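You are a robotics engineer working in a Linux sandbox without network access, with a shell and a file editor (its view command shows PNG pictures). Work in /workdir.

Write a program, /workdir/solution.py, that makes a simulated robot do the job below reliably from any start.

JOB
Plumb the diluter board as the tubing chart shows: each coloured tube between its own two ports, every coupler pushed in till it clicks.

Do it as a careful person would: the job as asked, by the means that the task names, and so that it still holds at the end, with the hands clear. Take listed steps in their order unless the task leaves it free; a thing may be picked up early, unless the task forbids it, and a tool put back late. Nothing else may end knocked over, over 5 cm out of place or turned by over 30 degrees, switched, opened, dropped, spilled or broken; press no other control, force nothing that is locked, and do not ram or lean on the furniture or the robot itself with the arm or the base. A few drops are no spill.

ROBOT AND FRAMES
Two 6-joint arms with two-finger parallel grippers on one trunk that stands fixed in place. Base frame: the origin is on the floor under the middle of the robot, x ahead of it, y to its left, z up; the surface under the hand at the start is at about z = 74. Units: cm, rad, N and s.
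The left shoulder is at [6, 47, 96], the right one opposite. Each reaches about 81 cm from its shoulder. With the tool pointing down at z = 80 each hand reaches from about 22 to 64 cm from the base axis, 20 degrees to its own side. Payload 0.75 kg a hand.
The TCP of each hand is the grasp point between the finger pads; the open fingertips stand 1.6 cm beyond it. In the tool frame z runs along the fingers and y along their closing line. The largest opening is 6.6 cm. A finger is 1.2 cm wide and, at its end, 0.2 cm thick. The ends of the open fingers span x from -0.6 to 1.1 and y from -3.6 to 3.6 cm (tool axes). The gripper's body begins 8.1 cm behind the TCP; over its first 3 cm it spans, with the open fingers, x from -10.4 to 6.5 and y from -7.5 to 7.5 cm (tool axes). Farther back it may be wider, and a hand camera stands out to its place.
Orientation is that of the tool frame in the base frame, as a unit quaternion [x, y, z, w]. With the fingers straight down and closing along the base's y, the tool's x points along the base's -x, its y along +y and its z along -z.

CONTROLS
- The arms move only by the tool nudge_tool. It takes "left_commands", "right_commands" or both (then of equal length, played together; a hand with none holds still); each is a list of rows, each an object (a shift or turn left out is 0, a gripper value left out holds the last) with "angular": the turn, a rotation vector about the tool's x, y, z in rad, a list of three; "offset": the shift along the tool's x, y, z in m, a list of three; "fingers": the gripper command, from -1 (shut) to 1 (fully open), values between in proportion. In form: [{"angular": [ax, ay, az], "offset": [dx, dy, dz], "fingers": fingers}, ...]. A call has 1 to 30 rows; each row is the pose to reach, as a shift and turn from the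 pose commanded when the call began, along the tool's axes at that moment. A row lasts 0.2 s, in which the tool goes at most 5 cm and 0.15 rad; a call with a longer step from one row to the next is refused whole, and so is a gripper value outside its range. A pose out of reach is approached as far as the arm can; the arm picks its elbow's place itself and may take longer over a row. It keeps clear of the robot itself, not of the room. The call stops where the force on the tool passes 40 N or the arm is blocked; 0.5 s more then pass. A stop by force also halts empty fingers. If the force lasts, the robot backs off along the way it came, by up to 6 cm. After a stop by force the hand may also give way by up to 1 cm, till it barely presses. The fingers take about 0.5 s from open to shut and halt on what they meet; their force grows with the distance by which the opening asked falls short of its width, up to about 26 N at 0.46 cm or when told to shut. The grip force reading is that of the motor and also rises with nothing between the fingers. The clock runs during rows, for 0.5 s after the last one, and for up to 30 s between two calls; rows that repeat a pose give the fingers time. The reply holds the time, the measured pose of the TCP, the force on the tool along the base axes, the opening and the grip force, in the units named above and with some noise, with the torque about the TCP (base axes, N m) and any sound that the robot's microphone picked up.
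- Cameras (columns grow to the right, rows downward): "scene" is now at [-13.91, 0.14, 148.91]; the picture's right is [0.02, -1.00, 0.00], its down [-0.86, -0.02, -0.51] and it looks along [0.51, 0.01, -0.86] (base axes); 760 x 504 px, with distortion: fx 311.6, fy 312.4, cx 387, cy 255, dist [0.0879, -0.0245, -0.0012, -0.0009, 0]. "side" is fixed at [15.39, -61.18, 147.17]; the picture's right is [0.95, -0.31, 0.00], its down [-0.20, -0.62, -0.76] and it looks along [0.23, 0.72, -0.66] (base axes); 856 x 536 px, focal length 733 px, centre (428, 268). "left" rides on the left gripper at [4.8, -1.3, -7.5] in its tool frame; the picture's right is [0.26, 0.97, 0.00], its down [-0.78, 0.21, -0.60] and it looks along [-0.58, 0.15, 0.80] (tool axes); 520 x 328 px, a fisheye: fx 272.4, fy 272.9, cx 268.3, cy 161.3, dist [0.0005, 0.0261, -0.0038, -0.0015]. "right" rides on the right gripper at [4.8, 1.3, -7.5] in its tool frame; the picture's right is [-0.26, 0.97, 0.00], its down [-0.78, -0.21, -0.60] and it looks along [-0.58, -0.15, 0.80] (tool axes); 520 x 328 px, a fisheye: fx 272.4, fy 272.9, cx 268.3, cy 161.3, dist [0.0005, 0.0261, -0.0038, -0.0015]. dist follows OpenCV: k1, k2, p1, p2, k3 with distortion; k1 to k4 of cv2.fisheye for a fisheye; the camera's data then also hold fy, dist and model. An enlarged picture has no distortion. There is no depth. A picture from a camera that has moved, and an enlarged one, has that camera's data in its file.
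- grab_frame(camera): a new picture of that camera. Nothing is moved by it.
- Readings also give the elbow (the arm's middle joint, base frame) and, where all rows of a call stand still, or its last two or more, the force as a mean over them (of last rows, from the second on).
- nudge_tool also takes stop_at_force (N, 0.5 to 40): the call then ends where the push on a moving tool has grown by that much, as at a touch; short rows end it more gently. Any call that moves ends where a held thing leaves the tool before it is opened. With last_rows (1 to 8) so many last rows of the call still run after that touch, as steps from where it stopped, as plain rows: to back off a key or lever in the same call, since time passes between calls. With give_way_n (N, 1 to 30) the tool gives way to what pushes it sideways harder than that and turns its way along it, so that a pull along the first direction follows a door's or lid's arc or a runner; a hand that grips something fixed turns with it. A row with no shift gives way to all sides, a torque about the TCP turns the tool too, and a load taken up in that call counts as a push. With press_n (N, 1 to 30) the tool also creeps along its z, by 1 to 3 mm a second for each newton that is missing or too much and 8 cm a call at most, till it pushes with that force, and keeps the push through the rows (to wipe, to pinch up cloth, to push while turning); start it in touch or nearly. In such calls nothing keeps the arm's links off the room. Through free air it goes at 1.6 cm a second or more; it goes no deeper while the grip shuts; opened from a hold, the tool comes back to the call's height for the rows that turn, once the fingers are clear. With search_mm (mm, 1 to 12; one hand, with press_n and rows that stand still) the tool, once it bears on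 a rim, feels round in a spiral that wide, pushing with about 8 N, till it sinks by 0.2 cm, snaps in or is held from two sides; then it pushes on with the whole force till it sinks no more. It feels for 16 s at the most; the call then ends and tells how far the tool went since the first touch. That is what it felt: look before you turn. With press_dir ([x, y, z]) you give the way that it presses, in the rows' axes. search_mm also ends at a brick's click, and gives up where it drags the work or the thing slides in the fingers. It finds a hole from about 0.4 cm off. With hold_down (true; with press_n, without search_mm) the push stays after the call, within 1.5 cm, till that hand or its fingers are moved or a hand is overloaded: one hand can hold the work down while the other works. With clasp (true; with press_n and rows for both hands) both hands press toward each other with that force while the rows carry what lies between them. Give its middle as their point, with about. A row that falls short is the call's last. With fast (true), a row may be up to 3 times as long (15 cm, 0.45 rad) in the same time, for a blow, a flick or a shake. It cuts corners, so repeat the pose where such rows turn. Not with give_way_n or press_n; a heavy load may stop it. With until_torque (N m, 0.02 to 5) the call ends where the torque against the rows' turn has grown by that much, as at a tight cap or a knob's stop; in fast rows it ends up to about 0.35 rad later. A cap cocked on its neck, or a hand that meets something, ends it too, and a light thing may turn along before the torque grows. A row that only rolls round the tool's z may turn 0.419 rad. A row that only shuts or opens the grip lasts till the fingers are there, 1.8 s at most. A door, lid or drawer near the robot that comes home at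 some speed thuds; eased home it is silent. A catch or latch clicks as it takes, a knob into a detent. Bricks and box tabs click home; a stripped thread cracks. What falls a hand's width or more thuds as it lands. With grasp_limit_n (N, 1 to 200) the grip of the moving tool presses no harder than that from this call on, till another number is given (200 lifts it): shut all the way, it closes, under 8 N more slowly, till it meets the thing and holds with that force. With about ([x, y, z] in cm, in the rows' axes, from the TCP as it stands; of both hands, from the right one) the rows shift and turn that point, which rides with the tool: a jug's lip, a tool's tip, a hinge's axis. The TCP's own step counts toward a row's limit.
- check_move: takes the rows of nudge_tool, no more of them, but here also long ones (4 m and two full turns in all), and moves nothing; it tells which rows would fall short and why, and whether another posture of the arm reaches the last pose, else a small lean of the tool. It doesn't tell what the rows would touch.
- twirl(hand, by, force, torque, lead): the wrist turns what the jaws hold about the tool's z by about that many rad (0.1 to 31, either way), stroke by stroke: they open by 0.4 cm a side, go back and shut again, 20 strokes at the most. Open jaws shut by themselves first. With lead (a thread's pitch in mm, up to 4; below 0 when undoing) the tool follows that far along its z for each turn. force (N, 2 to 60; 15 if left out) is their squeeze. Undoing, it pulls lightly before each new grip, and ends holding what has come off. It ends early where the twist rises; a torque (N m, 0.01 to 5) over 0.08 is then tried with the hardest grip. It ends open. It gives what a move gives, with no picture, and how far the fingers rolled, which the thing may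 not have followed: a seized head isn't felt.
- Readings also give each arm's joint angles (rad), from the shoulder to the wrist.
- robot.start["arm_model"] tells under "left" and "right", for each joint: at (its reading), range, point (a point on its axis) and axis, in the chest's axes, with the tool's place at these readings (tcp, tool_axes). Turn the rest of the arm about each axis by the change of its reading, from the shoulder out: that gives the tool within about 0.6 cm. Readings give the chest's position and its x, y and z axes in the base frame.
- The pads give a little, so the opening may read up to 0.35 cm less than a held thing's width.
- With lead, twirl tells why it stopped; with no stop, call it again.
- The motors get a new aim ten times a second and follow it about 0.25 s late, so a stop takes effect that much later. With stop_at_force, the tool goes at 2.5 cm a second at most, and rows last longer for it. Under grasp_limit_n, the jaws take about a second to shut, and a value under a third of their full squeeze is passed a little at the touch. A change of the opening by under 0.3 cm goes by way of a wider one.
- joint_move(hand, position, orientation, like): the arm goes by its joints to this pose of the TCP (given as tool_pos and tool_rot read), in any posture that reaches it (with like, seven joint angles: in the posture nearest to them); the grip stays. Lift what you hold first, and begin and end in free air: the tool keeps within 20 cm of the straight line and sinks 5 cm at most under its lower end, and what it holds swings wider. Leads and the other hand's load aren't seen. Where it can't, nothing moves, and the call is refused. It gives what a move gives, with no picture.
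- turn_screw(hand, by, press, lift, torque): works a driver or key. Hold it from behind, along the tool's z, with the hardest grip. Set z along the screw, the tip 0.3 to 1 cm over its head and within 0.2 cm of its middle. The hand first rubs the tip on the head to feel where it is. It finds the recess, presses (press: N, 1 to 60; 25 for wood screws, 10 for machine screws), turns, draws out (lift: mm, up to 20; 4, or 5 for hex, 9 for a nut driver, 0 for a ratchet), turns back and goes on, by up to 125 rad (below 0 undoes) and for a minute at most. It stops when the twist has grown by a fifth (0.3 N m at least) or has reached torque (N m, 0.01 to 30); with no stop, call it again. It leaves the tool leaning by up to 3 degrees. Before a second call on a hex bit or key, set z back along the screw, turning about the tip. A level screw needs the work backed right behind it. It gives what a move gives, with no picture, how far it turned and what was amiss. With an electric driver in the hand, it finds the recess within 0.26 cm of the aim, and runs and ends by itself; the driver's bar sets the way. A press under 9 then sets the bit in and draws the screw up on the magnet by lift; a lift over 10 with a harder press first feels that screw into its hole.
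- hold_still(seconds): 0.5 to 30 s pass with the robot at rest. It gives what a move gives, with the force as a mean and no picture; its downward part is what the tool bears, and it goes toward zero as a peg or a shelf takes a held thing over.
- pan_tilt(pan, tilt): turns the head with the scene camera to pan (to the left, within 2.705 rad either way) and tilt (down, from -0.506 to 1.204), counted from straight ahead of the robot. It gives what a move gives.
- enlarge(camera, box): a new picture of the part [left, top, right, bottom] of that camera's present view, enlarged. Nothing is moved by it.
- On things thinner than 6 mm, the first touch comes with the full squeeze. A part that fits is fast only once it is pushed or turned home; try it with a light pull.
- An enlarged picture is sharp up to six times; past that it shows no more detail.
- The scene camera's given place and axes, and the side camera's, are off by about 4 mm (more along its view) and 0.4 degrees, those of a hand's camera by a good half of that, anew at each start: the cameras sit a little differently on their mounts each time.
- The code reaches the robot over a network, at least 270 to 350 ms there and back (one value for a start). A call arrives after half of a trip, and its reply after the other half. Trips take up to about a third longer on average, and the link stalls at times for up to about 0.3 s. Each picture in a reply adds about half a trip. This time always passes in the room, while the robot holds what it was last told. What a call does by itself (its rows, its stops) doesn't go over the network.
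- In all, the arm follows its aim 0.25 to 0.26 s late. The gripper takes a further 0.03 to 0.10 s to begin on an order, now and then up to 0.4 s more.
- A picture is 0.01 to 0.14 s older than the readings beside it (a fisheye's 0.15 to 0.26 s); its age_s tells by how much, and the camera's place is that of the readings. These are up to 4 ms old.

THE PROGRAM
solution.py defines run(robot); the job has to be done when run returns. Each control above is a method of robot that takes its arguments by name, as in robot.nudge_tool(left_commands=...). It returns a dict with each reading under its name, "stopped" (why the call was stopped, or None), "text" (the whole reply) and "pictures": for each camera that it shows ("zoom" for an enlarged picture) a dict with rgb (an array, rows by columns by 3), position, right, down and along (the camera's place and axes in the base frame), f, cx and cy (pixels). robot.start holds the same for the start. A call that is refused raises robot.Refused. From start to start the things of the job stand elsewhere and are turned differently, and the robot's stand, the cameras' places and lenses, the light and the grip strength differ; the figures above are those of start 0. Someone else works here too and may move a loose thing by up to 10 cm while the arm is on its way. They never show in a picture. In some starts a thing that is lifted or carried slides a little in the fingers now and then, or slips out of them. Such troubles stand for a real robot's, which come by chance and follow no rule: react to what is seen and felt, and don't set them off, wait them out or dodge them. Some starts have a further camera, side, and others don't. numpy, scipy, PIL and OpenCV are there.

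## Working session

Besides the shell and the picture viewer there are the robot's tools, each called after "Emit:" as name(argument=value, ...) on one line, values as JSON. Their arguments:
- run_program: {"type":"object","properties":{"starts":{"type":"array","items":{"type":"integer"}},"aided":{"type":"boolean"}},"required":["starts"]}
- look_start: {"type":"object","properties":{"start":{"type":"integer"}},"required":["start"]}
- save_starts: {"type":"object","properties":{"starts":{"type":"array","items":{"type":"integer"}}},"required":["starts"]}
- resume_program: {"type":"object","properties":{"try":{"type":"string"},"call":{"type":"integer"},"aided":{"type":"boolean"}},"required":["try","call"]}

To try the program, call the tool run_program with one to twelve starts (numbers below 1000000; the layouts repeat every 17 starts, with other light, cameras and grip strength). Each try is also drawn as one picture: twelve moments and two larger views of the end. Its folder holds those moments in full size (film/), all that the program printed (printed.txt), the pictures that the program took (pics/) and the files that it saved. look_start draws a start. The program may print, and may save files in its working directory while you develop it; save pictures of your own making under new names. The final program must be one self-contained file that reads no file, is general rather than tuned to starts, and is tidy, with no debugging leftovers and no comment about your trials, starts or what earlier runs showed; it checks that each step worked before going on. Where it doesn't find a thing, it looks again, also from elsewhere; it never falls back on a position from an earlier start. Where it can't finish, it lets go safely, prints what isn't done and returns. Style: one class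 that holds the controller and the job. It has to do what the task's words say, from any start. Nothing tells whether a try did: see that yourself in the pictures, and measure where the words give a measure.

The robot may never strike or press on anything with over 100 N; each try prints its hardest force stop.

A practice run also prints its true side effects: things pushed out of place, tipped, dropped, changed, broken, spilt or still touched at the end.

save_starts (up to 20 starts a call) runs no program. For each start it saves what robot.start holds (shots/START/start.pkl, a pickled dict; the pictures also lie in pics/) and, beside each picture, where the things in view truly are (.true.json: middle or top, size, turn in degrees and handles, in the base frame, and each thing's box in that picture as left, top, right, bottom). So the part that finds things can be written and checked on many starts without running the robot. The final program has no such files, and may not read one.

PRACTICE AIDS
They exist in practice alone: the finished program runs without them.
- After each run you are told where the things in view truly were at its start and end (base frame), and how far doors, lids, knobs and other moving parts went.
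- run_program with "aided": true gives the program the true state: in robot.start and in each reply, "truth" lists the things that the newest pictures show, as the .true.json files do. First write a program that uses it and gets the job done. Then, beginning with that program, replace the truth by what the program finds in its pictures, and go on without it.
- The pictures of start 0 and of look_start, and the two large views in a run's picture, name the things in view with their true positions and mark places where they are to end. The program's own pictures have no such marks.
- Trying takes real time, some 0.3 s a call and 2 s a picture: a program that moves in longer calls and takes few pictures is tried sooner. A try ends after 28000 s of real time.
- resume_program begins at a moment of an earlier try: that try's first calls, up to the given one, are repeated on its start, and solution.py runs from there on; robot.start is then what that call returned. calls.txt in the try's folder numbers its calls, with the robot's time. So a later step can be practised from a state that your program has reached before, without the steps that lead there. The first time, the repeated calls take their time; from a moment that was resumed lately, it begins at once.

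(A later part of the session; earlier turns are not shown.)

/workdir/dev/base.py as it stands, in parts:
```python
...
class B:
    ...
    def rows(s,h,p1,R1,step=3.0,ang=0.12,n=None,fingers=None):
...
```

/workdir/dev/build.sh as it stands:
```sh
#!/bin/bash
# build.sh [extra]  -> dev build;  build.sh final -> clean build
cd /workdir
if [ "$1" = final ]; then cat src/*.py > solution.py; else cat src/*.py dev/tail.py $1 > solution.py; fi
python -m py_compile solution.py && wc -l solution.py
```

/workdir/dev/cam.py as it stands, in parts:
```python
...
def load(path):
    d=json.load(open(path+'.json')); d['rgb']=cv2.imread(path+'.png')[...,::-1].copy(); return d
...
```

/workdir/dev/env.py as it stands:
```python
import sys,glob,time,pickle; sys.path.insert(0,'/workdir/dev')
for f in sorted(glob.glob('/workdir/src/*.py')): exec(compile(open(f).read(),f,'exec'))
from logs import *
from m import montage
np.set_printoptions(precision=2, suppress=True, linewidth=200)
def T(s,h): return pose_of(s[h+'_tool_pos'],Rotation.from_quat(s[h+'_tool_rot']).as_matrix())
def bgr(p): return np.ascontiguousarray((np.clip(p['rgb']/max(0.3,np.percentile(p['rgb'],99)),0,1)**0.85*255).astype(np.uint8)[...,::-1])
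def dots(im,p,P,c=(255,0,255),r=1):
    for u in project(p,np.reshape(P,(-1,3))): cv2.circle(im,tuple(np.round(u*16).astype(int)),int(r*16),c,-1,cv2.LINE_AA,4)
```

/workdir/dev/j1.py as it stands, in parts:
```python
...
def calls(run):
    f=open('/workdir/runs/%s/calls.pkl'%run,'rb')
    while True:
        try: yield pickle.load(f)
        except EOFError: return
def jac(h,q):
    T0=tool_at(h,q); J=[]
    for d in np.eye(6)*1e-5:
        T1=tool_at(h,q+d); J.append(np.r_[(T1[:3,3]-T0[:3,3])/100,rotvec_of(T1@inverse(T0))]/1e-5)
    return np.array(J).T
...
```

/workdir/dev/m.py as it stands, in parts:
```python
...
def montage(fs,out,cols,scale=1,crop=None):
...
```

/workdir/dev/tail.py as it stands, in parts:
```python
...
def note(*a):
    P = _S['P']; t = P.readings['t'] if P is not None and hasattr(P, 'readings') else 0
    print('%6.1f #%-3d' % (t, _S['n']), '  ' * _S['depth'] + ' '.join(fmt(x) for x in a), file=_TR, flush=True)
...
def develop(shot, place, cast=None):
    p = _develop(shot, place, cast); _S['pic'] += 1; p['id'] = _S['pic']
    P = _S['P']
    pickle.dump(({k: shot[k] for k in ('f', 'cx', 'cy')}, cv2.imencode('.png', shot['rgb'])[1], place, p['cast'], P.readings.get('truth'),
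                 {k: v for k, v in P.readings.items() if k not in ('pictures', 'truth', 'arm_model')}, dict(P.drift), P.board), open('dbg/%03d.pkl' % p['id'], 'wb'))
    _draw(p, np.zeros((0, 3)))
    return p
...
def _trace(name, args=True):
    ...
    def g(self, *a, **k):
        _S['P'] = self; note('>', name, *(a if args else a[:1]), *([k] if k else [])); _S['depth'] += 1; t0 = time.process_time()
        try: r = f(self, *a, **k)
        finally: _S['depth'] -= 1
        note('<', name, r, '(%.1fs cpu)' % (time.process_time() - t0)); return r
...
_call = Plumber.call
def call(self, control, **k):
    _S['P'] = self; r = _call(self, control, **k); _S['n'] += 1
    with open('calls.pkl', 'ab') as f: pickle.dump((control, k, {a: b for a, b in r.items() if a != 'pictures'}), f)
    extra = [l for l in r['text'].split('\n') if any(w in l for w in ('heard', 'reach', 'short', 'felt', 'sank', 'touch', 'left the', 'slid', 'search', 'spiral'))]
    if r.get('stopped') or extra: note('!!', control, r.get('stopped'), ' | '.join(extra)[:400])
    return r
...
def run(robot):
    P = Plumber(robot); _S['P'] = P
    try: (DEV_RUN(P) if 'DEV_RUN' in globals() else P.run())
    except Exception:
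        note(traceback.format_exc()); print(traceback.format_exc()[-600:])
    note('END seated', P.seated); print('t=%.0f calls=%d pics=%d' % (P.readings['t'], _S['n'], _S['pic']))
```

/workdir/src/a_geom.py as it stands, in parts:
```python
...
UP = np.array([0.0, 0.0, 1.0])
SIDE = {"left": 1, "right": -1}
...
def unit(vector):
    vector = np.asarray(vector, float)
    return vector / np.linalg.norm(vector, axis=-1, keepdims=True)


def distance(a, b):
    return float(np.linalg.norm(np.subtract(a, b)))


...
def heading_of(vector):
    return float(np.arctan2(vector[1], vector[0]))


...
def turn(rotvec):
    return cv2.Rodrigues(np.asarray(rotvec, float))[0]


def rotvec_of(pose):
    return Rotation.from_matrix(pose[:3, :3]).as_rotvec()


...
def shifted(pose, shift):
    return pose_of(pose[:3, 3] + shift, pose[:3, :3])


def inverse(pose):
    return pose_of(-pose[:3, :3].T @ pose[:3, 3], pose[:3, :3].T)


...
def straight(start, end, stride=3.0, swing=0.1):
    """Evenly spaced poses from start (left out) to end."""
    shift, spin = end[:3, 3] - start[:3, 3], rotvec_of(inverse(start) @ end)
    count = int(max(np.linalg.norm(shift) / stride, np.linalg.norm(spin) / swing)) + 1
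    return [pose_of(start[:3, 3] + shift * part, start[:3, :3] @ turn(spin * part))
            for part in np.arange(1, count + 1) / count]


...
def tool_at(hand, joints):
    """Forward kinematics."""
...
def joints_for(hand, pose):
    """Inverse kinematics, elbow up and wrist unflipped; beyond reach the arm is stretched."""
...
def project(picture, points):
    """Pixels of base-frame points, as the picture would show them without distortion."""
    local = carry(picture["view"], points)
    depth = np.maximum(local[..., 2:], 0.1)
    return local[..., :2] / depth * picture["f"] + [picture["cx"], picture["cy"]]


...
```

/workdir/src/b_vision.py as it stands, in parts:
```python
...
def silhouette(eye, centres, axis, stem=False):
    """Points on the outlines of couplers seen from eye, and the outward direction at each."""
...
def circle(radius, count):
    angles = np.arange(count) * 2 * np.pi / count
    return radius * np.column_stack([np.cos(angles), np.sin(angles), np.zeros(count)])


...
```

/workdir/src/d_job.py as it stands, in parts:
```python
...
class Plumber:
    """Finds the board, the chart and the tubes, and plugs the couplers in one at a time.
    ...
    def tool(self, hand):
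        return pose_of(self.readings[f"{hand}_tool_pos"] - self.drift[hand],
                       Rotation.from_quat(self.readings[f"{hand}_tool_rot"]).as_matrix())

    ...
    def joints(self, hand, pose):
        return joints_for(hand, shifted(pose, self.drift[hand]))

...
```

View /workdir/view/a.png

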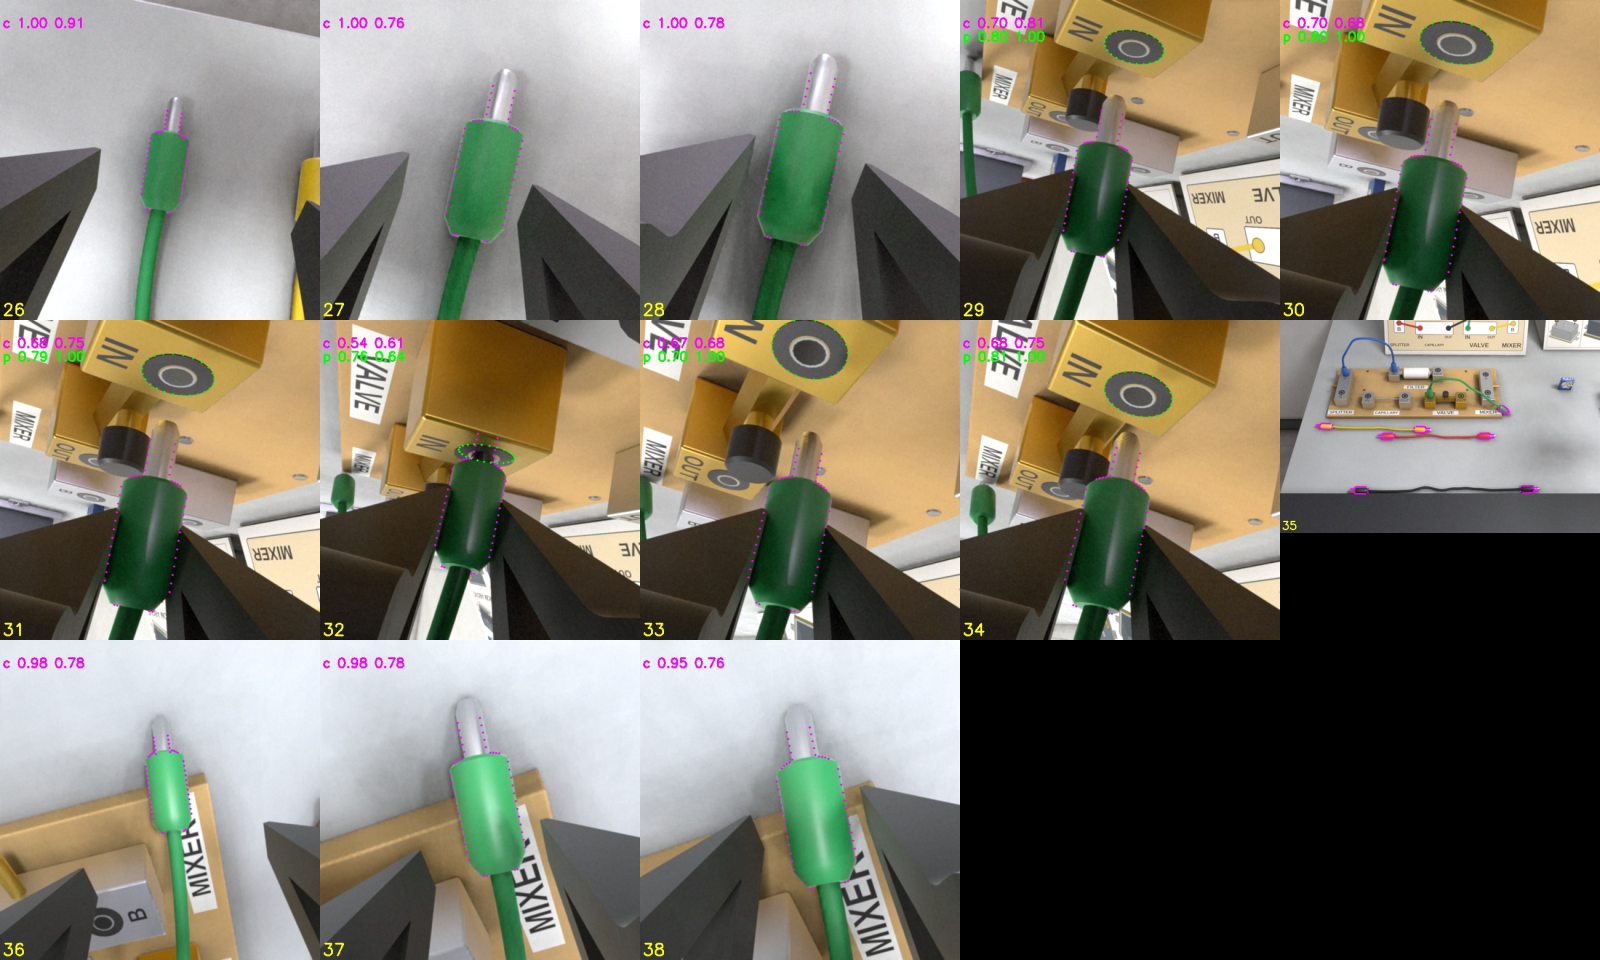

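```bash
cd /workdir && cat > dev/j3.py <<'EOF'
exec(open('/workdir/dev/j1.py').read().split("if __name__")[0])
for run in sorted(glob.glob('/workdir/runs/'+sys.argv[1]+'*')):
    run=run.split('/')[-1]; print(run); prev=None
    for n,(c,k,r) in enumerate(calls(run)):
        if c!='nudge_tool': continue
        h='left' if 'left_commands' in k else 'right'
        if k.get('press_n',0)>2:
            A,B=T(prev,h),T(r,h); w=np.degrees(rotvec_of(B@inverse(A))); hd=heading_of(A[:3,2]); Rz=turn([0,0,-hd])
            print(' #%d'%(n+1),h[0],k['press_n'],'S' if 'search_mm' in k else ' ','%4.1fs'%(r['t']-prev['t']),'hd %4.0f'%np.degrees(hd),'move',Rz@(B[:3,3]-A[:3,3]),'rot',(Rz@w).round(1),'F',(Rz@r[h+'_contact_force']).round(),'M',Rz@r[h+'_wrist_torque'],'w',r[h+'_grip_width'],'sank' if r['stopped'] else '','SNAP' if 'snap' in r['text'] else '')
        prev=r
EOF
python dev/j3.py 013
```

```text
013_start1
 #49 l 15 S 17.6s hd  -66 move [ 0.11  0.01 -0.13] rot [ 0.6 -1.1 -0.2] F [-7. -7. 13.] M [-0.05  0.06  0.15] w 1.26  
 #50 l 21    2.9s hd  -66 move [ 0.59  0.14 -0.16] rot [ 0.2 -1.4  0.7] F [-7. -8. 21.] M [-0.1   0.08 -0.04] w 1.26  
 #133 r 15 S  9.2s hd   71 move [ 0.19 -0.08 -1.26] rot [-0.4 -0.2 -0.3] F [-1.  3.  0.] M [-0.09  0.03 -0.13] w 1.26 sank SNAP
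 #193 l 15 S  3.6s hd  -69 move [ 0.43  0.05 -0.86] rot [-0.2 -1.7  0.1] F [-2. -2.  3.] M [ 0.01 -0.08  0.14] w 1.26 sank 
 #194 l 21    2.9s hd  -69 move [ 0.68  0.05 -0.32] rot [-0.5 -1.9 -0.2] F [-23.  -7.  18.] M [-0.23  0.09 -0.09] w 1.28  
 #212 l 15 S 11.9s hd  -69 move [ 0.12 -0.08 -2.24] rot [-0.1 -5.2  2.1] F [-5. -2.  2.] M [ 0.02 -0.16  0.09] w 1.26 sank 
 #213 l 21    2.8s hd  -67 move [ 1.27  0.36 -0.17] rot [ 0.8 -3.3  0.1] F [-7. -3. 17.] M [-0.08  0.12 -0.12] w 1.26  
 #232 l 15 S 19.5s hd  -68 move [ 0.3   0.08 -3.22] rot [ 0.9 -2.5  0.3] F [ 5.  3. 10.] M [-0.04 -0.02 -0.08] w 1.26  
 #233 l 21    2.5s hd  -67 move [ 0.36  0.09 -0.05] rot [ 0.  -1.6  0.1] F [-4. -1. 19.] M [-0.12  0.02 -0.17] w 1.26  
 #264 r 15 S  5.8s hd   71 move [-0.01  0.15 -1.21] rot [ 0.2 -1.6  0.2] F [-3.  3.  3.] M [ 0.06  0.18 -0.12] w 1.34 sank 
 #265 r 21    2.9s hd   71 move [ 0.44 -0.03 -0.72] rot [ 0.1 -1.8 -0.1] F [-13.  13.  21.] M [ 0.26  0.2  -0.03] w 1.34  SNAP
013_start10
 #43 l 15 S 17.5s hd  -71 move [ 0.16 -0.15 -1.38] rot [-1.2 -1.6 -0.3] F [-2. -4.  3.] M [0.09 0.1  0.14] w 1.27 sank SNAP
 #74 l 15 S 17.7s hd    1 move [ 0.17 -0.14 -0.25] rot [-1.  -1.7  0. ] F [ 0. -1.  8.] M [ 0.06 -0.1   0.2 ] w 1.27  
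 #75 l 21    2.9s hd    1 move [ 0.42 -0.13 -0.13] rot [ 0.1 -1.3 -0.4] F [-8.  8. 21.] M [0.09 0.09 0.07] w 1.27  
 #94 l 15 S  6.7s hd   -1 move [ 0.09 -0.04 -0.59] rot [ 0.1 -0.7 -0.2] F [-1.  3. -1.] M [-0.13  0.05 -0.14] w 1.27 sank 
 #95 l 21    1.7s hd   -1 move [ 0.1  -0.17  0.18] rot [ 1.9 -1.2  0. ] F [-3.  1.  4.] M [0.13 0.39 0.02] w 1.27 sank 
 #109 l 15 S  5.7s hd    1 move [-0.   -0.08 -1.39] rot [-0.4 -2.4 -0.1] F [-4.  4.  4.] M [-0.03  0.03 -0.14] w 1.27 sank SNAP
 #155 r 15 S 17.4s hd   59 move [ 0.2  -0.12 -0.17] rot [ 0.  -2.2 -0.6] F [-1.  0. 11.] M [ 0.17 -0.01  0.16] w 1.27  
 #156 r 21    2.9s hd   58 move [ 0.67  0.02 -0.32] rot [-0.9 -1.4  0.9] F [-1.  3. 20.] M [-0.05  0.08 -0.02] w 1.27  
 #173 r 15 S 14.9s hd   63 move [-1.83 -1.68 -4.18] rot [ 2.6  3.7 -0.6] F [-1.  1.  2.] M [-0.04 -0.01 -0.13] w 1.27 sank 
 #174 r 21    2.8s hd   63 move [ 0.32 -0.72 -0.01] rot [ 1.3 -1.7 -1.2] F [-8.  7. 21.] M [ 0.67  2.15 -0.37] w 1.27  
013_start12
 #43 l 15 S  7.6s hd  -68 move [ 0.01  0.14 -1.11] rot [-1.1 -1.2  0.2] F [-1.  0. -0.] M [-0.01  0.04  0.08] w 1.28 sank SNAP
 #69 l 15 S 17.5s hd    0 move [ 0.1  -0.05 -0.08] rot [ 0.7 -2.1 -0.5] F [-1.  1. 11.] M [0.25 0.05 0.24] w 1.28  
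 #70 l 21    2.8s hd    0 move [ 0.29 -0.23 -0.03] rot [-0.3 -1.3  0.6] F [-8.  9. 21.] M [0.17 0.16 0.06] w 1.28  
 #88 l 15 S 17.7s hd    1 move [ 0.11 -0.09 -0.01] rot [-0.3 -2.1  0.2] F [-1. -0. 11.] M [ 0.1  -0.01  0.19] w 1.28  
 #89 l 21    2.8s hd    1 move [ 0.26 -0.11 -0.07] rot [-0.1 -1.3 -0.5] F [-9.  8. 22.] M [0.12 0.08 0.12] w 1.28  
 #105 l 15 S  9.1s hd   -2 move [ 0.22 -0.15 -1.12] rot [ 0.8 -2.4 -0.7] F [-1.  1.  1.] M [ 0.06  0.09 -0.09] w 1.28 sank SNAP
 #132 l 15 S  3.2s hd  -79 move [ 0.19  0.   -0.9 ] rot [-0.7 -1.   0.2] F [-2. -3.  2.] M [ 0.04 -0.07  0.14] w 1.28 sank 
 #133 l 21    2.8s hd  -79 move [ 0.45  0.16 -0.18] rot [-1.  -1.7  0.4] F [-22. -15.  22.] M [-0.33  0.25  0.09] w 1.28  
 #171 l 15 S 13.3s hd  -77 move [-0.3  -0.22 -0.9 ] rot [ 0.  -3.   0.3] F [-3. -3.  2.] M [-0.03  0.16  0.13] w 1.28 sank 
 #172 l 21    2.9s hd  -77 move [ 0.57  0.14 -0.31] rot [-0.5 -2.1 -0. ] F [-17. -13.  20.] M [-0.26  0.29  0.01] w 1.28  
 #222 l 15 S  5.9s hd  -72 move [ 0.3  -0.09 -0.86] rot [ 1.4 -0.5 -0.4] F [-5. -2.  2.] M [0.24 0.29 0.11] w 1.28 sank 
 #223 l 21    2.8s hd  -72 move [ 0.55  0.12 -0.11] rot [-0.2 -1.7  0. ] F [-28. -12.  21.] M [-0.08  0.58  0.11] w 1.28  
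 #243 l 15 S 12.8s hd  -73 move [ 0.1   0.14 -0.49] rot [ 0.4 -0.9  0. ] F [4. 2. 6.] M [ 0.14  0.05 -0.06] w 1.28  
 #244 l 21    1.3s hd  -73 move [-0.01  0.01 -0.27] rot [ 0.2 -0.4 -0.1] F [ 8.  6. 10.] M [ 0.09  0.25 -0.07] w 1.28  
013_start6
 #45 l 15 S 10.0s hd  -80 move [-0.24 -0.28 -1.6 ] rot [ 0.9 -2.3  0.3] F [-0. -1.  0.] M [0.07 0.17 0.17] w 1.27 sank SNAP
 #75 l 15 S 17.4s hd   10 move [ 0.09 -0.2  -0.11] rot [ 0.3 -1.3 -0.7] F [-3.  3. 12.] M [0.23 0.03 0.28] w 1.27  
 #76 l 21    2.9s hd   10 move [ 0.31 -0.26 -0.01] rot [-0.7 -0.9  0.3] F [-8. 10. 22.] M [ 0.15  0.15 -0.07] w 1.27  
 #93 l 15 S  6.4s hd    9 move [-0.03 -0.02 -1.07] rot [ 0.3 -1.1 -0.4] F [-1.  1.  2.] M [-0.03  0.14 -0.12] w 1.27 sank SNAP
 #124 l 15 S  3.1s hd  -79 move [ 0.15 -0.07 -0.92] rot [-0.1 -1.6  0.3] F [-2. -2.  1.] M [0.   0.   0.11] w 1.27 sank 
 #125 l 21    2.8s hd  -79 move [ 0.32  0.14 -0.17] rot [-0.5 -1.5  0.3] F [-21. -13.  20.] M [-0.27  0.29  0.11] w 1.29  
 #141 l 15 S  9.2s hd  -83 move [ 0.22  0.22 -1.33] rot [ 0.2 -1.1  0.7] F [-3. -1.  3.] M [0.08 0.2  0.19] w 1.27 sank SNAP
 #170 r 15 S 17.6s hd   76 move [-0.07 -0.22 -0.3 ] rot [ 0.  -2.1 -2.3] F [-3. -1. 11.] M [0.27 0.08 0.18] w 1.27  
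 #171 r 21    2.9s hd   74 move [ 0.47 -0.09 -0.13] rot [-0.5 -1.3  0.7] F [-12.   7.  22.] M [0.17 0.1  0.12] w 1.27  
 #189 r 15 S  4.2s hd   78 move [-0.15  0.07 -1.43] rot [ 0.7 -1.6 -0.3] F [-3.  3.  2.] M [ 0.04 -0.   -0.1 ] w 1.27 sank SNAP
 #231 l 15 S 13.1s hd  -88 move [ 0.   -0.54 -0.84] rot [ 2.5 -2.4  1.3] F [-1. -2.  1.] M [-0.09  0.15  0.06] w 1.27 sank 
 #232 l 21    2.9s hd  -86 move [ 0.03  0.13 -0.36] rot [-0.1 -1.5  0.1] F [-6. -9. 17.] M [-0.25  0.01 -0.22] w 1.27  
 #244 l 15 S  9.1s hd  -89 move [ 0.06 -0.07 -1.18] rot [-0.2 -1.1 -0. ] F [-1. -3.  1.] M [0.04 0.16 0.11] w 1.27 sank SNAP
 #273 l 15 S 15.1s hd   29 move [-0.28  0.3  -0.83] rot [-1.3 -2.   0.2] F [-1. -0.  0.] M [ 0.03  0.22 -0.12] w 1.27 sank 
 #274 l 21    2.9s hd   29 move [ 0.25 -0.12 -0.62] rot [ 0.4 -1.5 -0.1] F [-3. 12. 21.] M [0.27 0.25 0.03] w 1.3  SNAP
 #303 l 15 S 13.0s hd   -9 move [-0.24  0.13 -0.79] rot [-0.4 -3.4  0.6] F [-3.  3.  2.] M [-0.09  0.08 -0.17] w 1.27 sank 
 #304 l 21    2.9s hd   -8 move [ 0.69 -0.08 -0.43] rot [ 0.5 -2.   0.5] F [-16.  18.  22.] M [ 0.2   0.14 -0.01] w 1.27  
```

```bash
cd /workdir && python - <<'EOF'
p='dev/tail.py'; s=open(p).read()
s=s.replace("""    extra = [l for""","""    if not os.path.exists('lenses.pkl'): pickle.dump(self.lenses, open('lenses.pkl', 'wb'))
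    extra = [l for""")
s=s.replace("""    _S['P'] = self; r = _call(self, control, **k); _S['n'] += 1""","""    _S['P'] = self
    with open('states.pkl', 'ab') as f: pickle.dump((_S['n'], {a: ({x: y for x, y in b.items() if x not in ('pictures', 'truth', 'arm_model')} if a == 'readings' else b) for a, b in self.__dict__.items() if a not in ('robot', 'lenses', 'scene_look', 'overview')}), f)
    r = _call(self, control, **k); _S['n'] += 1""")
s=s.replace("""    P = Plumber(robot); _S['P'] = P
""","""    if 'RESUME' in globals():
        d = '/workdir/runs/%s/' % RESUME[0]; P = Plumber.__new__(Plumber); P.robot = robot; _S['n'] = RESUME[1]
        if os.path.exists(d + 'states.pkl'):
            P.lenses = pickle.load(open(d + 'lenses.pkl', 'rb')); f = open(d + 'states.pkl', 'rb')
            while True:
                n, st = pickle.load(f)
                if n == RESUME[1]: break
            P.__dict__.update(st); P.readings.update(robot.start)
        else:
            P.readings = dict(robot.start); P.lenses = {}; P.drift = {h: np.zeros(3) for h in SIDE}; P.lead = {h: np.zeros(6) for h in SIDE}; P.seated = {}
    else: P = Plumber(robot)
    _S['P'] = P
""")
open(p,'w').write(s)
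EOF
cat > dev/r2.py <<'EOF'
RESUME=('013_start6',45)
def DEV_RUN(P):
    h='left'; q0=P.joints(h,P.tool(h)); cur=tool_at(h,q0); out=[]
    def to(q):
        nonlocal cur
        g=tool_at(h,q); rows=[{'offset':list((inverse(cur)@p)[:3,3]/100),'angular':list(rotvec_of(inverse(cur)@p))} for p in straight(cur,g,0.5,0.03)]
        r=P.call('nudge_tool',left_commands=rows+rows[-1:]*3); cur=g if not r['stopped'] else P.tool(h)
        out.append((q,P.joints(h,P.tool(h)),np.r_[r[h+'_mean force'] if h+'_mean force' in r else r[h+'_contact_force'],r[h+'_wrist_torque']],r['stopped']))
        note('cmd',(q-q0)*1e3,'got',(out[-1][1]-q0)*1e3,'w',out[-1][2],r['stopped'])
    for j,d in enumerate([.02,.04,.035,.04,.04,.06]):
        for s in (.5,1,0,-.5,-1,0): to(q0+np.eye(6)[j]*d*s)
    base=tool_at(h,q0)
    for dz in (-0.5,-1,-1.5,-2,-2.5,0,1,2,2.5,3,3.5,4,4.5): to(joints_for(h,shifted(base,dz*UP)))
    pickle.dump(out,open('out.pkl','wb'))
EOF
dev/build.sh dev/r2.py
```

```text
1349 solution.py
```

Emit:
resume_program(try="013_start6", call=45, aided=true)

```text
start 6: the program ran to its end; ended at 187 s after 49 calls; force stops 0; side effects: dil blue tube a is still touched; picture: runs/014_start6/film.png
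truly, at the start (base frame, cm): black tube middle [22.7, -1.5, 74.3]; black coupler middle [22.3, 17.4, 74.7], turned 1.0 degrees; black coupler middle [22.8, -20.6, 74.7], turned 1.0 degrees; blue tube middle [28.1, 1.5, 74.3]; blue coupler middle [26.2, 16.4, 74.7], turned 6.0 degrees; blue coupler middle [29.6, -13.4, 74.7], turned 6.0 degrees; green tube middle [32.4, 15.4, 74.4]; green coupler middle [33.3, 28.8, 74.7], turned -4.0 degrees; green coupler middle [31.3, 1.9, 74.7], turned -4.0 degrees; red tube middle [36.6, 0.4, 74.4]; red coupler middle [36.4, 12.9, 74.7], turned 0.0 degrees; red coupler middle [36.6, -12.1, 74.7], turned 0.0 degrees; yellow tube middle [39.0, 16.2, 74.4]; yellow coupler middle [39.5, 28.7, 74.7], turned -2.0 degrees; yellow coupler middle [38.4, 3.7, 74.7], turned -2.0 degrees; crusted mirror middle [52.5, -35.0, 76.0], turned -90.0 degrees
truly, at the end (base frame, cm): black tube middle [22.7, -1.5, 74.3]; black coupler middle [22.3, 17.4, 74.7], turned 1.0 degrees; black coupler middle [22.8, -20.6, 74.7], turned 1.0 degrees; blue tube middle [47.3, 18.7, 84.7]; blue coupler middle [54.1, 25.1, 82.3], turned -54.0 degrees; blue coupler middle [39.1, 11.7, 75.7], turned -179.0 degrees; green tube middle [32.4, 15.4, 74.4]; green coupler middle [33.3, 28.8, 74.7], turned -4.0 degrees; green coupler middle [31.3, 1.9, 74.7], turned -4.0 degrees; red tube middle [36.6, 0.4, 74.4]; red coupler middle [36.5, 12.9, 74.7], turned 1.0 degrees; red coupler middle [36.6, -12.1, 74.7], turned 0.0 degrees; yellow tube middle [39.1, 16.2, 74.4]; yellow coupler middle [39.5, 28.7, 74.7], turned -2.0 degrees; yellow coupler middle [38.4, 3.7, 74.7], turned -3.0 degrees; thumb nut middle [41.7, -47.8, 82.8], turned -90.0 degrees
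t=186 calls=94 pics=0
```

```bash
cd /workdir && cut -c1-200 runs/014_start6/trace.txt | sed 's/  */ /g'; cat > dev/j4.py <<'EOF'
exec(open('/workdir/dev/j1.py').read().split("if __name__")[0])
out=pickle.load(open('/workdir/runs/014_start6/out.pkl','rb'))[:42]
L=np.array([o[0]-o[1] for o in out]); W=np.array([o[2] for o in out])
A=np.array([-np.linalg.inv(jac('left',o[1]).T)*(o[0]-o[1]) for o in out])  # 6x6 per sample
X=np.concatenate([A[:,:3].reshape(-1,6),np.tile(np.eye(3),(len(out),1))],1); y=W[:,:3].ravel()
k=np.linalg.lstsq(X,y,rcond=None)[0]; print('K',k,'res',np.std(X@k-y),np.std(y))
TA=np.array([jac('left',o[1]).T@o[2] for o in out])
for j in range(6): f=np.polyfit(L[:,j],TA[:,j],1); print(j,f,np.std(TA[:,j]-np.polyval(f,L[:,j])),TA[:,j].std())
print(out[0][1])
EOF
python dev/j4.py
```

```text
 95.2 #46 cmd [10. 0. 0. 0. 0. 0.] got [0. 0. 0. 0. 0. 0.] w [ 0.01 1.68 1.53 -0.09 -0.03 -0.07] None
 97.1 #47 cmd [20. 0. 0. 0. 0. 0.] got [ 0.66 -1.6 2.77 2.06 -3.9 -5.25] w [ 4.15 2.71 1.34 0.02 0.08 -0.18] None
 99.1 #48 cmd [0. 0. 0. 0. 0. 0.] got [ 1.11 -2.03 3.25 2.39 -4.21 -5.24] w [-1.2 -0.13 -0.02 0.15 0. 0.14] None
 101.0 #49 cmd [-10. 0. 0. 0. 0. 0.] got [ 1.1 -1.81 2.75 2.21 -4.15 -4.92] w [-2.13 -1.17 0.76 0.15 -0.01 0.13] None
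 102.8 #50 cmd [-20. 0. 0. 0. 0. 0.] got [ 0.27 0.23 -0.9 -1.19 1.11 -1.12] w [-2.74 -3.73 -0.96 0.07 -0.07 0.23] None
 104.9 #51 cmd [0. 0. 0. 0. 0. 0.] got [ 0.28 -0.5 1.44 1.8 -0.89 -5.43] w [ 1.38 -0.25 -0.79 0.05 0.03 -0.14] None
 107.0 #52 cmd [ 0. 20. 0. 0. 0. 0.] got [-0.31 0.63 1.56 5.27 0.88 -7.1 ] w [-4.14 1.31 8.1 0.16 -0.02 0.07] None
 109.0 #53 cmd [ 0. 40. 0. 0. 0. 0.] got [-3.04 8.82 -1.18 20.37 10.42 -2.41] w [-6.52 2.32 18. 0.14 0. 0.03] None
 111.5 #54 cmd [0. 0. 0. 0. 0. 0.] got [ 0.87 4.5 -3.5 5.43 2.4 0.36] w [ 5.54 -1.5 -0.52 -0.19 0.01 -0.07] None
 113.5 #55 cmd [ 0. -20. 0. 0. 0. 0.] got [ 3.34 -0.04 1.17 3.92 -5.02 -11.14] w [10.97 -3.31 -9.44 -0.25 -0.11 -0.03] None
 115.6 #56 cmd [ 0. -40. 0. 0. 0. 0.] got [ 6.15 -8.35 8.35 -0.14 -14.86 -13.92] w [ 12.63 -3.55 -15.65 -0.18 -0.05 -0.01] None
 118.1 #57 cmd [0. 0. 0. 0. 0. 0.] got [ 5.69 -8.73 9.43 3.17 -14.8 -15.79] w [ 0.91 -1.24 -2. 0.23 -0.09 0.06] None
 119.9 #58 cmd [ 0. 0. 17.5 0. 0. 0. ] got [ 4.28 -8.02 10.85 7.57 -12.07 -15.89] w [ 8.13 -3.73 -1.63 -0.02 -0.24 0.06] None
 121.8 #59 cmd [ 0. 0. 35. 0. 0. 0.] got [ 2.33 -7.48 19.45 26.53 -10.55 -26.36] w [14.84 -4.97 0.81 -0.11 -0.31 0.02] None
 123.8 #60 cmd [0. 0. 0. 0. 0. 0.] got [ 4.34 -7.35 9.42 5.2 -11.66 -8.16] w [-0.67 -1.78 -2.21 0. -0.12 0.12] None
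 125.7 #61 cmd [ 0. 0. -17.5 0. 0. 0. ] got [ 4.73 -4.77 -2.99 -13.1 -7.38 13.01] w [-9.61 1.26 -0.46 0.18 0.07 0.14] None
 127.6 #62 cmd [ 0. 0. -35. 0. 0. 0.] got [ 5.34 -3.72 -7.44 -20. -7.32 14.52] w [-13.99 2.84 -0.37 0.23 0.26 0.03] None
 129.6 #63 cmd [0. 0. 0. 0. 0. 0.] got [ 3.66 -2.87 -2.97 -8.34 -3.7 0.49] w [ 0.81 -0.58 -0.7 0.19 -0.01 0.04] None
 131.3 #64 cmd [ 0. 0. 0. 20. 0. 0.] got [ 1.6 -3.19 7.55 14.11 -5.42 -11.67] w [ 1.04 0.29 -2.11 0.14 0. -0.11] None
 132.9 #65 cmd [ 0. 0. 0. 40. 0. 0.] got [ 0.69 -1.55 7.99 19.86 -3.84 -4.55] w [-3.67 1.96 -2.53 0.26 0.13 -0.13] None
 134.8 #66 cmd [0. 0. 0. 0. 0. 0.] got [ 0.95 -2.21 8.08 17.59 -4.3 -7.31] w [ 1.98 -0.87 0.93 -0.22 -0.02 -0.02] None
 136.4 #67 cmd [ 0. 0. 0. -20. 0. 0.] got [ 2.4 -2.49 0.75 -0.23 -2.92 -7.52] w [ 3. -1.94 2.46 -0.15 -0.08 0.09] None
 138.1 #68 cmd [ 0. 0. 0. -40. 0. 0.] got [ 4.41 -4.28 -1.09 -9.66 -4.48 -14.85] w [ 5.26 -3.55 2.52 -0.24 -0.2 0.11] None
 139.9 #69 cmd [0. 0. 0. 0. 0. 0.] got [ 4.45 -4.04 -1.45 -8.65 -5.25 -7.64] w [ 1. -0.69 -1.11 0.2 -0.04 0.04] None
 141.6 #70 cmd [ 0. 0. 0. 0. 20. 0.] got [ 1.67 -0.84 -0.4 0.59 2.74 -16.52] w [ 2.69 -2.56 -3.94 0.19 -0.24 0.17] None
 143.2 #71 cmd [ 0. 0. 0. 0. 40. 0.] got [ -0.88 -1.03 0.34 2.39 10.38 -17.24] w [ 8.51 -3.53 -8.21 0.19 -0.28 0.2 ] None
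 145.1 #72 cmd [0. 0. 0. 0. 0. 0.] got [-1.19 -0.56 2.15 8.7 7.46 -5.53] w [ 1.8 0.76 2.67 -0.08 0.14 -0.19] None
 146.7 #73 cmd [ 0. 0. 0. 0. -20. 0.] got [ 2.72 -1.22 0.53 3.37 -3.99 5.03] w [-1.78 1.98 5.32 -0.12 0.22 -0.13] None
 148.4 #74 cmd [ 0. 0. 0. 0. -40. 0.] got [ 7.41 -5.5 1.77 -5.07 -19.77 14.23] w [-8.26 2.91 9.27 -0.23 0.3 -0.14] None
 150.3 #75 cmd [0. 0. 0. 0. 0. 0.] got [ 6.25 -5.15 3.23 -3.49 -13.87 -7.99] w [ 1.68 -2.77 -3.43 0.14 -0.2 0.13] None
 151.9 #76 cmd [ 0. 0. 0. 0. 0. 30.] got [ 5.11 -3.3 0.17 -5.14 -9.89 17.79] w [ 2.55 -3.59 -3.81 0.01 -0.22 0.14] None
 153.8 #77 cmd [ 0. 0. 0. 0. 0. 60.] got [ 5.59 -4.31 2.16 -1.37 -13.76 39.19] w [ 3.69 -2.81 -4.06 0.02 -0.16 -0.04] None
 155.8 #78 cmd [0. 0. 0. 0. 0. 0.] got [ 4.35 -4.2 3.64 -0.57 -8.18 -5.29] w [-0.8 -0.71 -0.57 0.17 -0.04 0.07] None
 157.4 #79 cmd [ 0. 0. 0. 0. 0. -30.] got [ 4.02 -3.48 3.17 -1.51 -5.99 -25.36] w [-2.16 -0.48 0.05 0.17 0.02 0.07] None
 159.3 #80 cmd [ 0. 0. 0. 0. 0. -60.] got [ 3.66 -2.07 1.62 -2.75 -3.73 -44.96] w [-1.33 0.12 1.42 0.06 0.12 0.03] None
 161.3 #81 cmd [0. 0. 0. 0. 0. 0.] got [ 3.61 -2.33 1.63 -0.15 -4.75 -8.06] w [ 0.14 -0.74 -0.02 -0.01 -0.05 -0.04] None
 163.0 #82 cmd [ 0. 12.33 -3.03 5.45 -1.7 -10.64] got [ 2.95 -1. 0.64 0.73 -2.81 -7.02] w [-3.36 0.78 4.42 0.2 0. 0.02] None
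 164.8 #83 cmd [ 0. 24.76 -6.34 10.83 -3.31 -21.11] got [ 1.1 2.84 2.46 14.33 0.91 -11.56] w [-9.43 2.78 11.81 0.18 0.1 -0.01] None
 166.7 #84 cmd [ 0. 37.3 -9.92 16.13 -4.85 -31.4 ] got [ 0.15 7.59 -0.62 20.03 6.67 -16.94] w [-11.75 4.38 16.3 0.19 0.18 0. ] None
 168.5 #85 cmd [ 0. 49.94 -13.79 21.34 -6.32 -41.5 ] got [ -1.82 12.66 -4.66 24.38 13.93 -19.67] w [-17.18 6.9 23.06 0.14 0.27 -0.07] None
 170.4 #86 cmd [ 0. 62.68 -17.93 26.47 -7.71 -51.42] got [ -2.73 17.21 -7.77 29.86 19.76 -24.66] w [-21.5 8.25 27.94 0.07 0.36 -0.07] None
 173.1 #87 cmd [0. 0. 0. 0. 0. 0.] got [ 3.25 6.69 -5.24 8.27 3.68 -2.63] w [ 7.04 -1.79 -1.9 -0.32 -0.03 -0.04] None
 175.1 #88 cmd [ 0. -24.33 5.23 -11.11 3.64 21.79] got [ 5.4 -0.67 -0.81 -2.42 -4.89 4.33] w [ 14.63 -5.2 -11.79 -0.33 -0.24 0.03] None
 177.1 #89 cmd [ 0. -48.2 9.36 -22.47 7.62 44.22] got [ 5.04 -13.83 7.14 -17.8 -12.66 20.54] w [ 19.94 -6.66 -19.45 -0.13 -0.3 0.07] None
 179.0 #90 cmd [ 0. -59.96 11.02 -28.24 9.74 55.66] got [ 4.76 -16.35 4.92 -25.08 -10.72 31.3 ] w [ 20.77 -7.32 -21.57 -0.08 -0.3 0.08] None
 180.8 #91 !! nudge_tool None heard: pop
 180.8 #91 cmd [ 0. -71.6 12.39 -34.06 11.96 67.25] got [ 0.63 -55.42 7.6 -37.95 6.47 66.48] w [ 7.36 -1.77 -7.06 0.09 -0.07 0.18] None
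 182.7 #92 cmd [ 0. -83.12 13.5 -39.92 14.26 78.98] got [ 0.61 -62.59 9.51 -37.83 7.35 71.52] w [ 6.49 -0.81 -5.27 0.05 -0.06 0.1 ] None
 184.5 #93 cmd [ 0. -94.51 14.32 -45.83 16.66 90.84] got [ -0.09 -78.45 16.13 -43.51 9.91 81.82] w [ 6.67 -0.63 -4.86 0.08 -0.06 0.16] None
 186.3 #94 cmd [ 0. -105.77 14.88 -51.78 19.16 102.84] got [ 0.61 -90.43 18.79 -50.63 10.72 95.33] w [ 5. -0.65 -4.96 0.06 -0.03 0.17] None
 186.3 #94 END seated {}
K [ 73.81 204.33  95.14 -34.97 105.48 -18.22   3.35   0.17  -1.38] res 2.72153820665836 6.51710256365088
0 [-89.99  -0.02] 0.5083804020898398 0.7097833171226092
1 [-209.2     0.39] 1.4903297458931148 3.0810628994286993
2 [-200.41   -0.88] 0.885216907882262 1.5812412820106665
3 [-58.02  -0.  ] 0.31886587648878245 0.662296618873805
4 [-120.94    0.57] 0.9304001179447765 1.5956900801228757
5 [-8.67  0.02] 0.04352558671498933 0.10920989666523492
[ 0.08  0.78  1.63  1.38  1.03 -2.28]
```

```bash
cd /workdir && cat > dev/j4.py <<'EOF'
exec(open('/workdir/dev/j1.py').read().split("if __name__")[0])
from scipy.optimize import least_squares
out=pickle.load(open('/workdir/runs/014_start6/out.pkl','rb'))[:45]
L=np.array([o[0]-o[1] for o in out]); W=np.array([o[2] for o in out])
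X=np.c_[L,np.ones(len(L))]; A=np.linalg.lstsq(X,W,rcond=None)[0]; print(A.T,'res',(X@A-W).std(0))
J=jac('left',out[0][1]); print(J); print('inv',np.linalg.inv(J.T)); print('pinv v',np.linalg.pinv(J[:3].T))
for name in ('pinv','damp'):
  def model(p):
    K=p[:6]; tau=-L*K
    if name=='pinv': return tau@np.linalg.pinv(J[:3].T).T+p[6:9]
    S=np.diag([1,1,1,p[9],p[9],p[9]]); M=J.T@S
    return (tau@(S@np.linalg.solve(M.T@M+p[10]**2*np.eye(6),M.T)).T)[:,:3]+p[6:9]
  r=least_squares(lambda p:(model(p)-W[:,:3]).ravel(),[100,200,200,50,50,10,0,0,0,0.1,0.03]); print(name,r.x,r.fun.std())
EOF
python dev/j4.py
```

```text
[[ 135.35 -286.51  347.94 -131.14  137.54  152.1     1.37]
 [ 168.28   59.46 -116.43   59.21 -126.92  -26.37    0.04]
 [  69.82  361.36   -9.29 -112.89 -265.07 -104.06    0.63]
 [  -0.48    9.13    0.17    9.5     8.28    0.32   -0.01]
 [   3.42   -1.19   -7.7     2.78   -9.74   -3.08    0.02]
 [  -9.59    2.39    3.04   -3.32   10.8    -5.71   -0.03]] res [1.36 0.44 0.74 0.08 0.04 0.05]
[[-0.21 -0.15 -0.32  0.12 -0.14  0.  ]
 [-0.48  0.01  0.03 -0.04 -0.09  0.  ]
 [ 0.   -0.5  -0.25  0.11  0.12  0.  ]
 [ 0.    0.08  0.08 -0.67 -0.71 -0.15]
 [ 0.    1.    1.    0.05  0.24  0.86]
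 [-1.   -0.   -0.    0.74 -0.66  0.49]]
inv [[-0.18  2.2  -4.99 -1.75  0.63  3.16]
 [-2.19 -0.18  0.41 -1.34  1.4  -0.58]
 [-0.   -2.45  0.58 -1.1   0.35  2.15]
 [ 0.21 -0.4   0.06 -0.85 -0.79  0.68]
 [-0.02  0.14 -0.47 -0.73  0.32  1.5 ]
 [ 0.1  -0.37  0.85  1.01 -0.81 -0.38]]
pinv v [[ 0.14  1.06 -2.54  1.04 -1.82  0.  ]
 [-2.06 -0.6   1.18 -0.61  0.5   0.  ]
 [-0.23 -2.02  0.51 -0.18  1.21  0.  ]]
pinv [ 69.06 210.13 157.36 147.61 191.77 376.58   0.8   -0.56  -0.12   0.1    0.03] 1.7159107343439985
damp [ 81.67 235.98 136.93 -25.86 125.38 -32.25   2.02  -0.63  -0.88   0.     0.  ] 2.2463361670844613
```

```bash
cd /workdir && cat > dev/fits.py <<'EOF'
exec(open('/workdir/dev/j1.py').read().split("if __name__")[0])
def pic(run,i):
    lens,png,place,cast,truth,rd,drift,board=pickle.load(open('/workdir/runs/%s/dbg/%03d.pkl'%(run,i),'rb'))
    p=develop(dict(lens,rgb=cv2.imdecode(png,1)),place,cast); p.update(id=i,truth=truth,rd=rd,drift=drift,board=board); return p
def fits(run):
    f=open('/workdir/runs/%s/dbg/fits.pkl'%run,'rb')
    while True:
        try: name,i,a,r=pickle.load(f)
        except EOFError: return
        a=[cv2.imdecode(x,0).astype(np.float32)/255 if isinstance(x,np.ndarray) and x.dtype==np.uint8 else x for x in a]
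        yield name,i,a,r
def toolof(p):
    h=min(SIDE,key=lambda h:distance(p['rd'][h+'_tool_pos'],p['eye'])); return h,shifted(T(p['rd'],h),-p['drift'][h])
def crop(im,p,P,half,scale):
    u=project(p,P); M=np.float32([[scale,0,half*scale-u[0]*scale],[0,scale,half*scale-u[1]*scale]])
    return cv2.warpAffine(im,M,(2*half*scale,2*half*scale),flags=cv2.INTER_CUBIC),M
EOF
cat > dev/f1.py <<'EOF'
exec(open('/workdir/dev/fits.py').read())
ims=[]
for run,ids in (('013_start6',(10,20,27,30,38)),('013_start12',(10,13,20,30,40))):
  for name,i,a,r in fits(run):
    if name=='coupler' and i in ids:
        p=pic(run,i); c,ax=r[:2]; im,M=crop(bgr(p),p,c+1.3*ax,80,2)
        side=unit(np.cross(ax,p['eye']-c)); up=unit(np.cross(side,p['eye']-c)); up*=np.sign(up@ax)
        P=np.concatenate([silhouette(p['eye'],c,ax,True)[0],[c+1.81*ax+0.29*(np.cos(t)*up+np.sin(t)*side) for t in np.linspace(-1.4,1.4,7)]])
        for u in project(p,P): cv2.circle(im,tuple(np.round((M@[*u,1])*16).astype(int)),20,(255,0,255),-1,cv2.LINE_AA,4)
        ims.append(im)
montage(ims[:10],'/workdir/view/a.png',5)
EOF
python dev/f1.py
```

```text
(no output)
```

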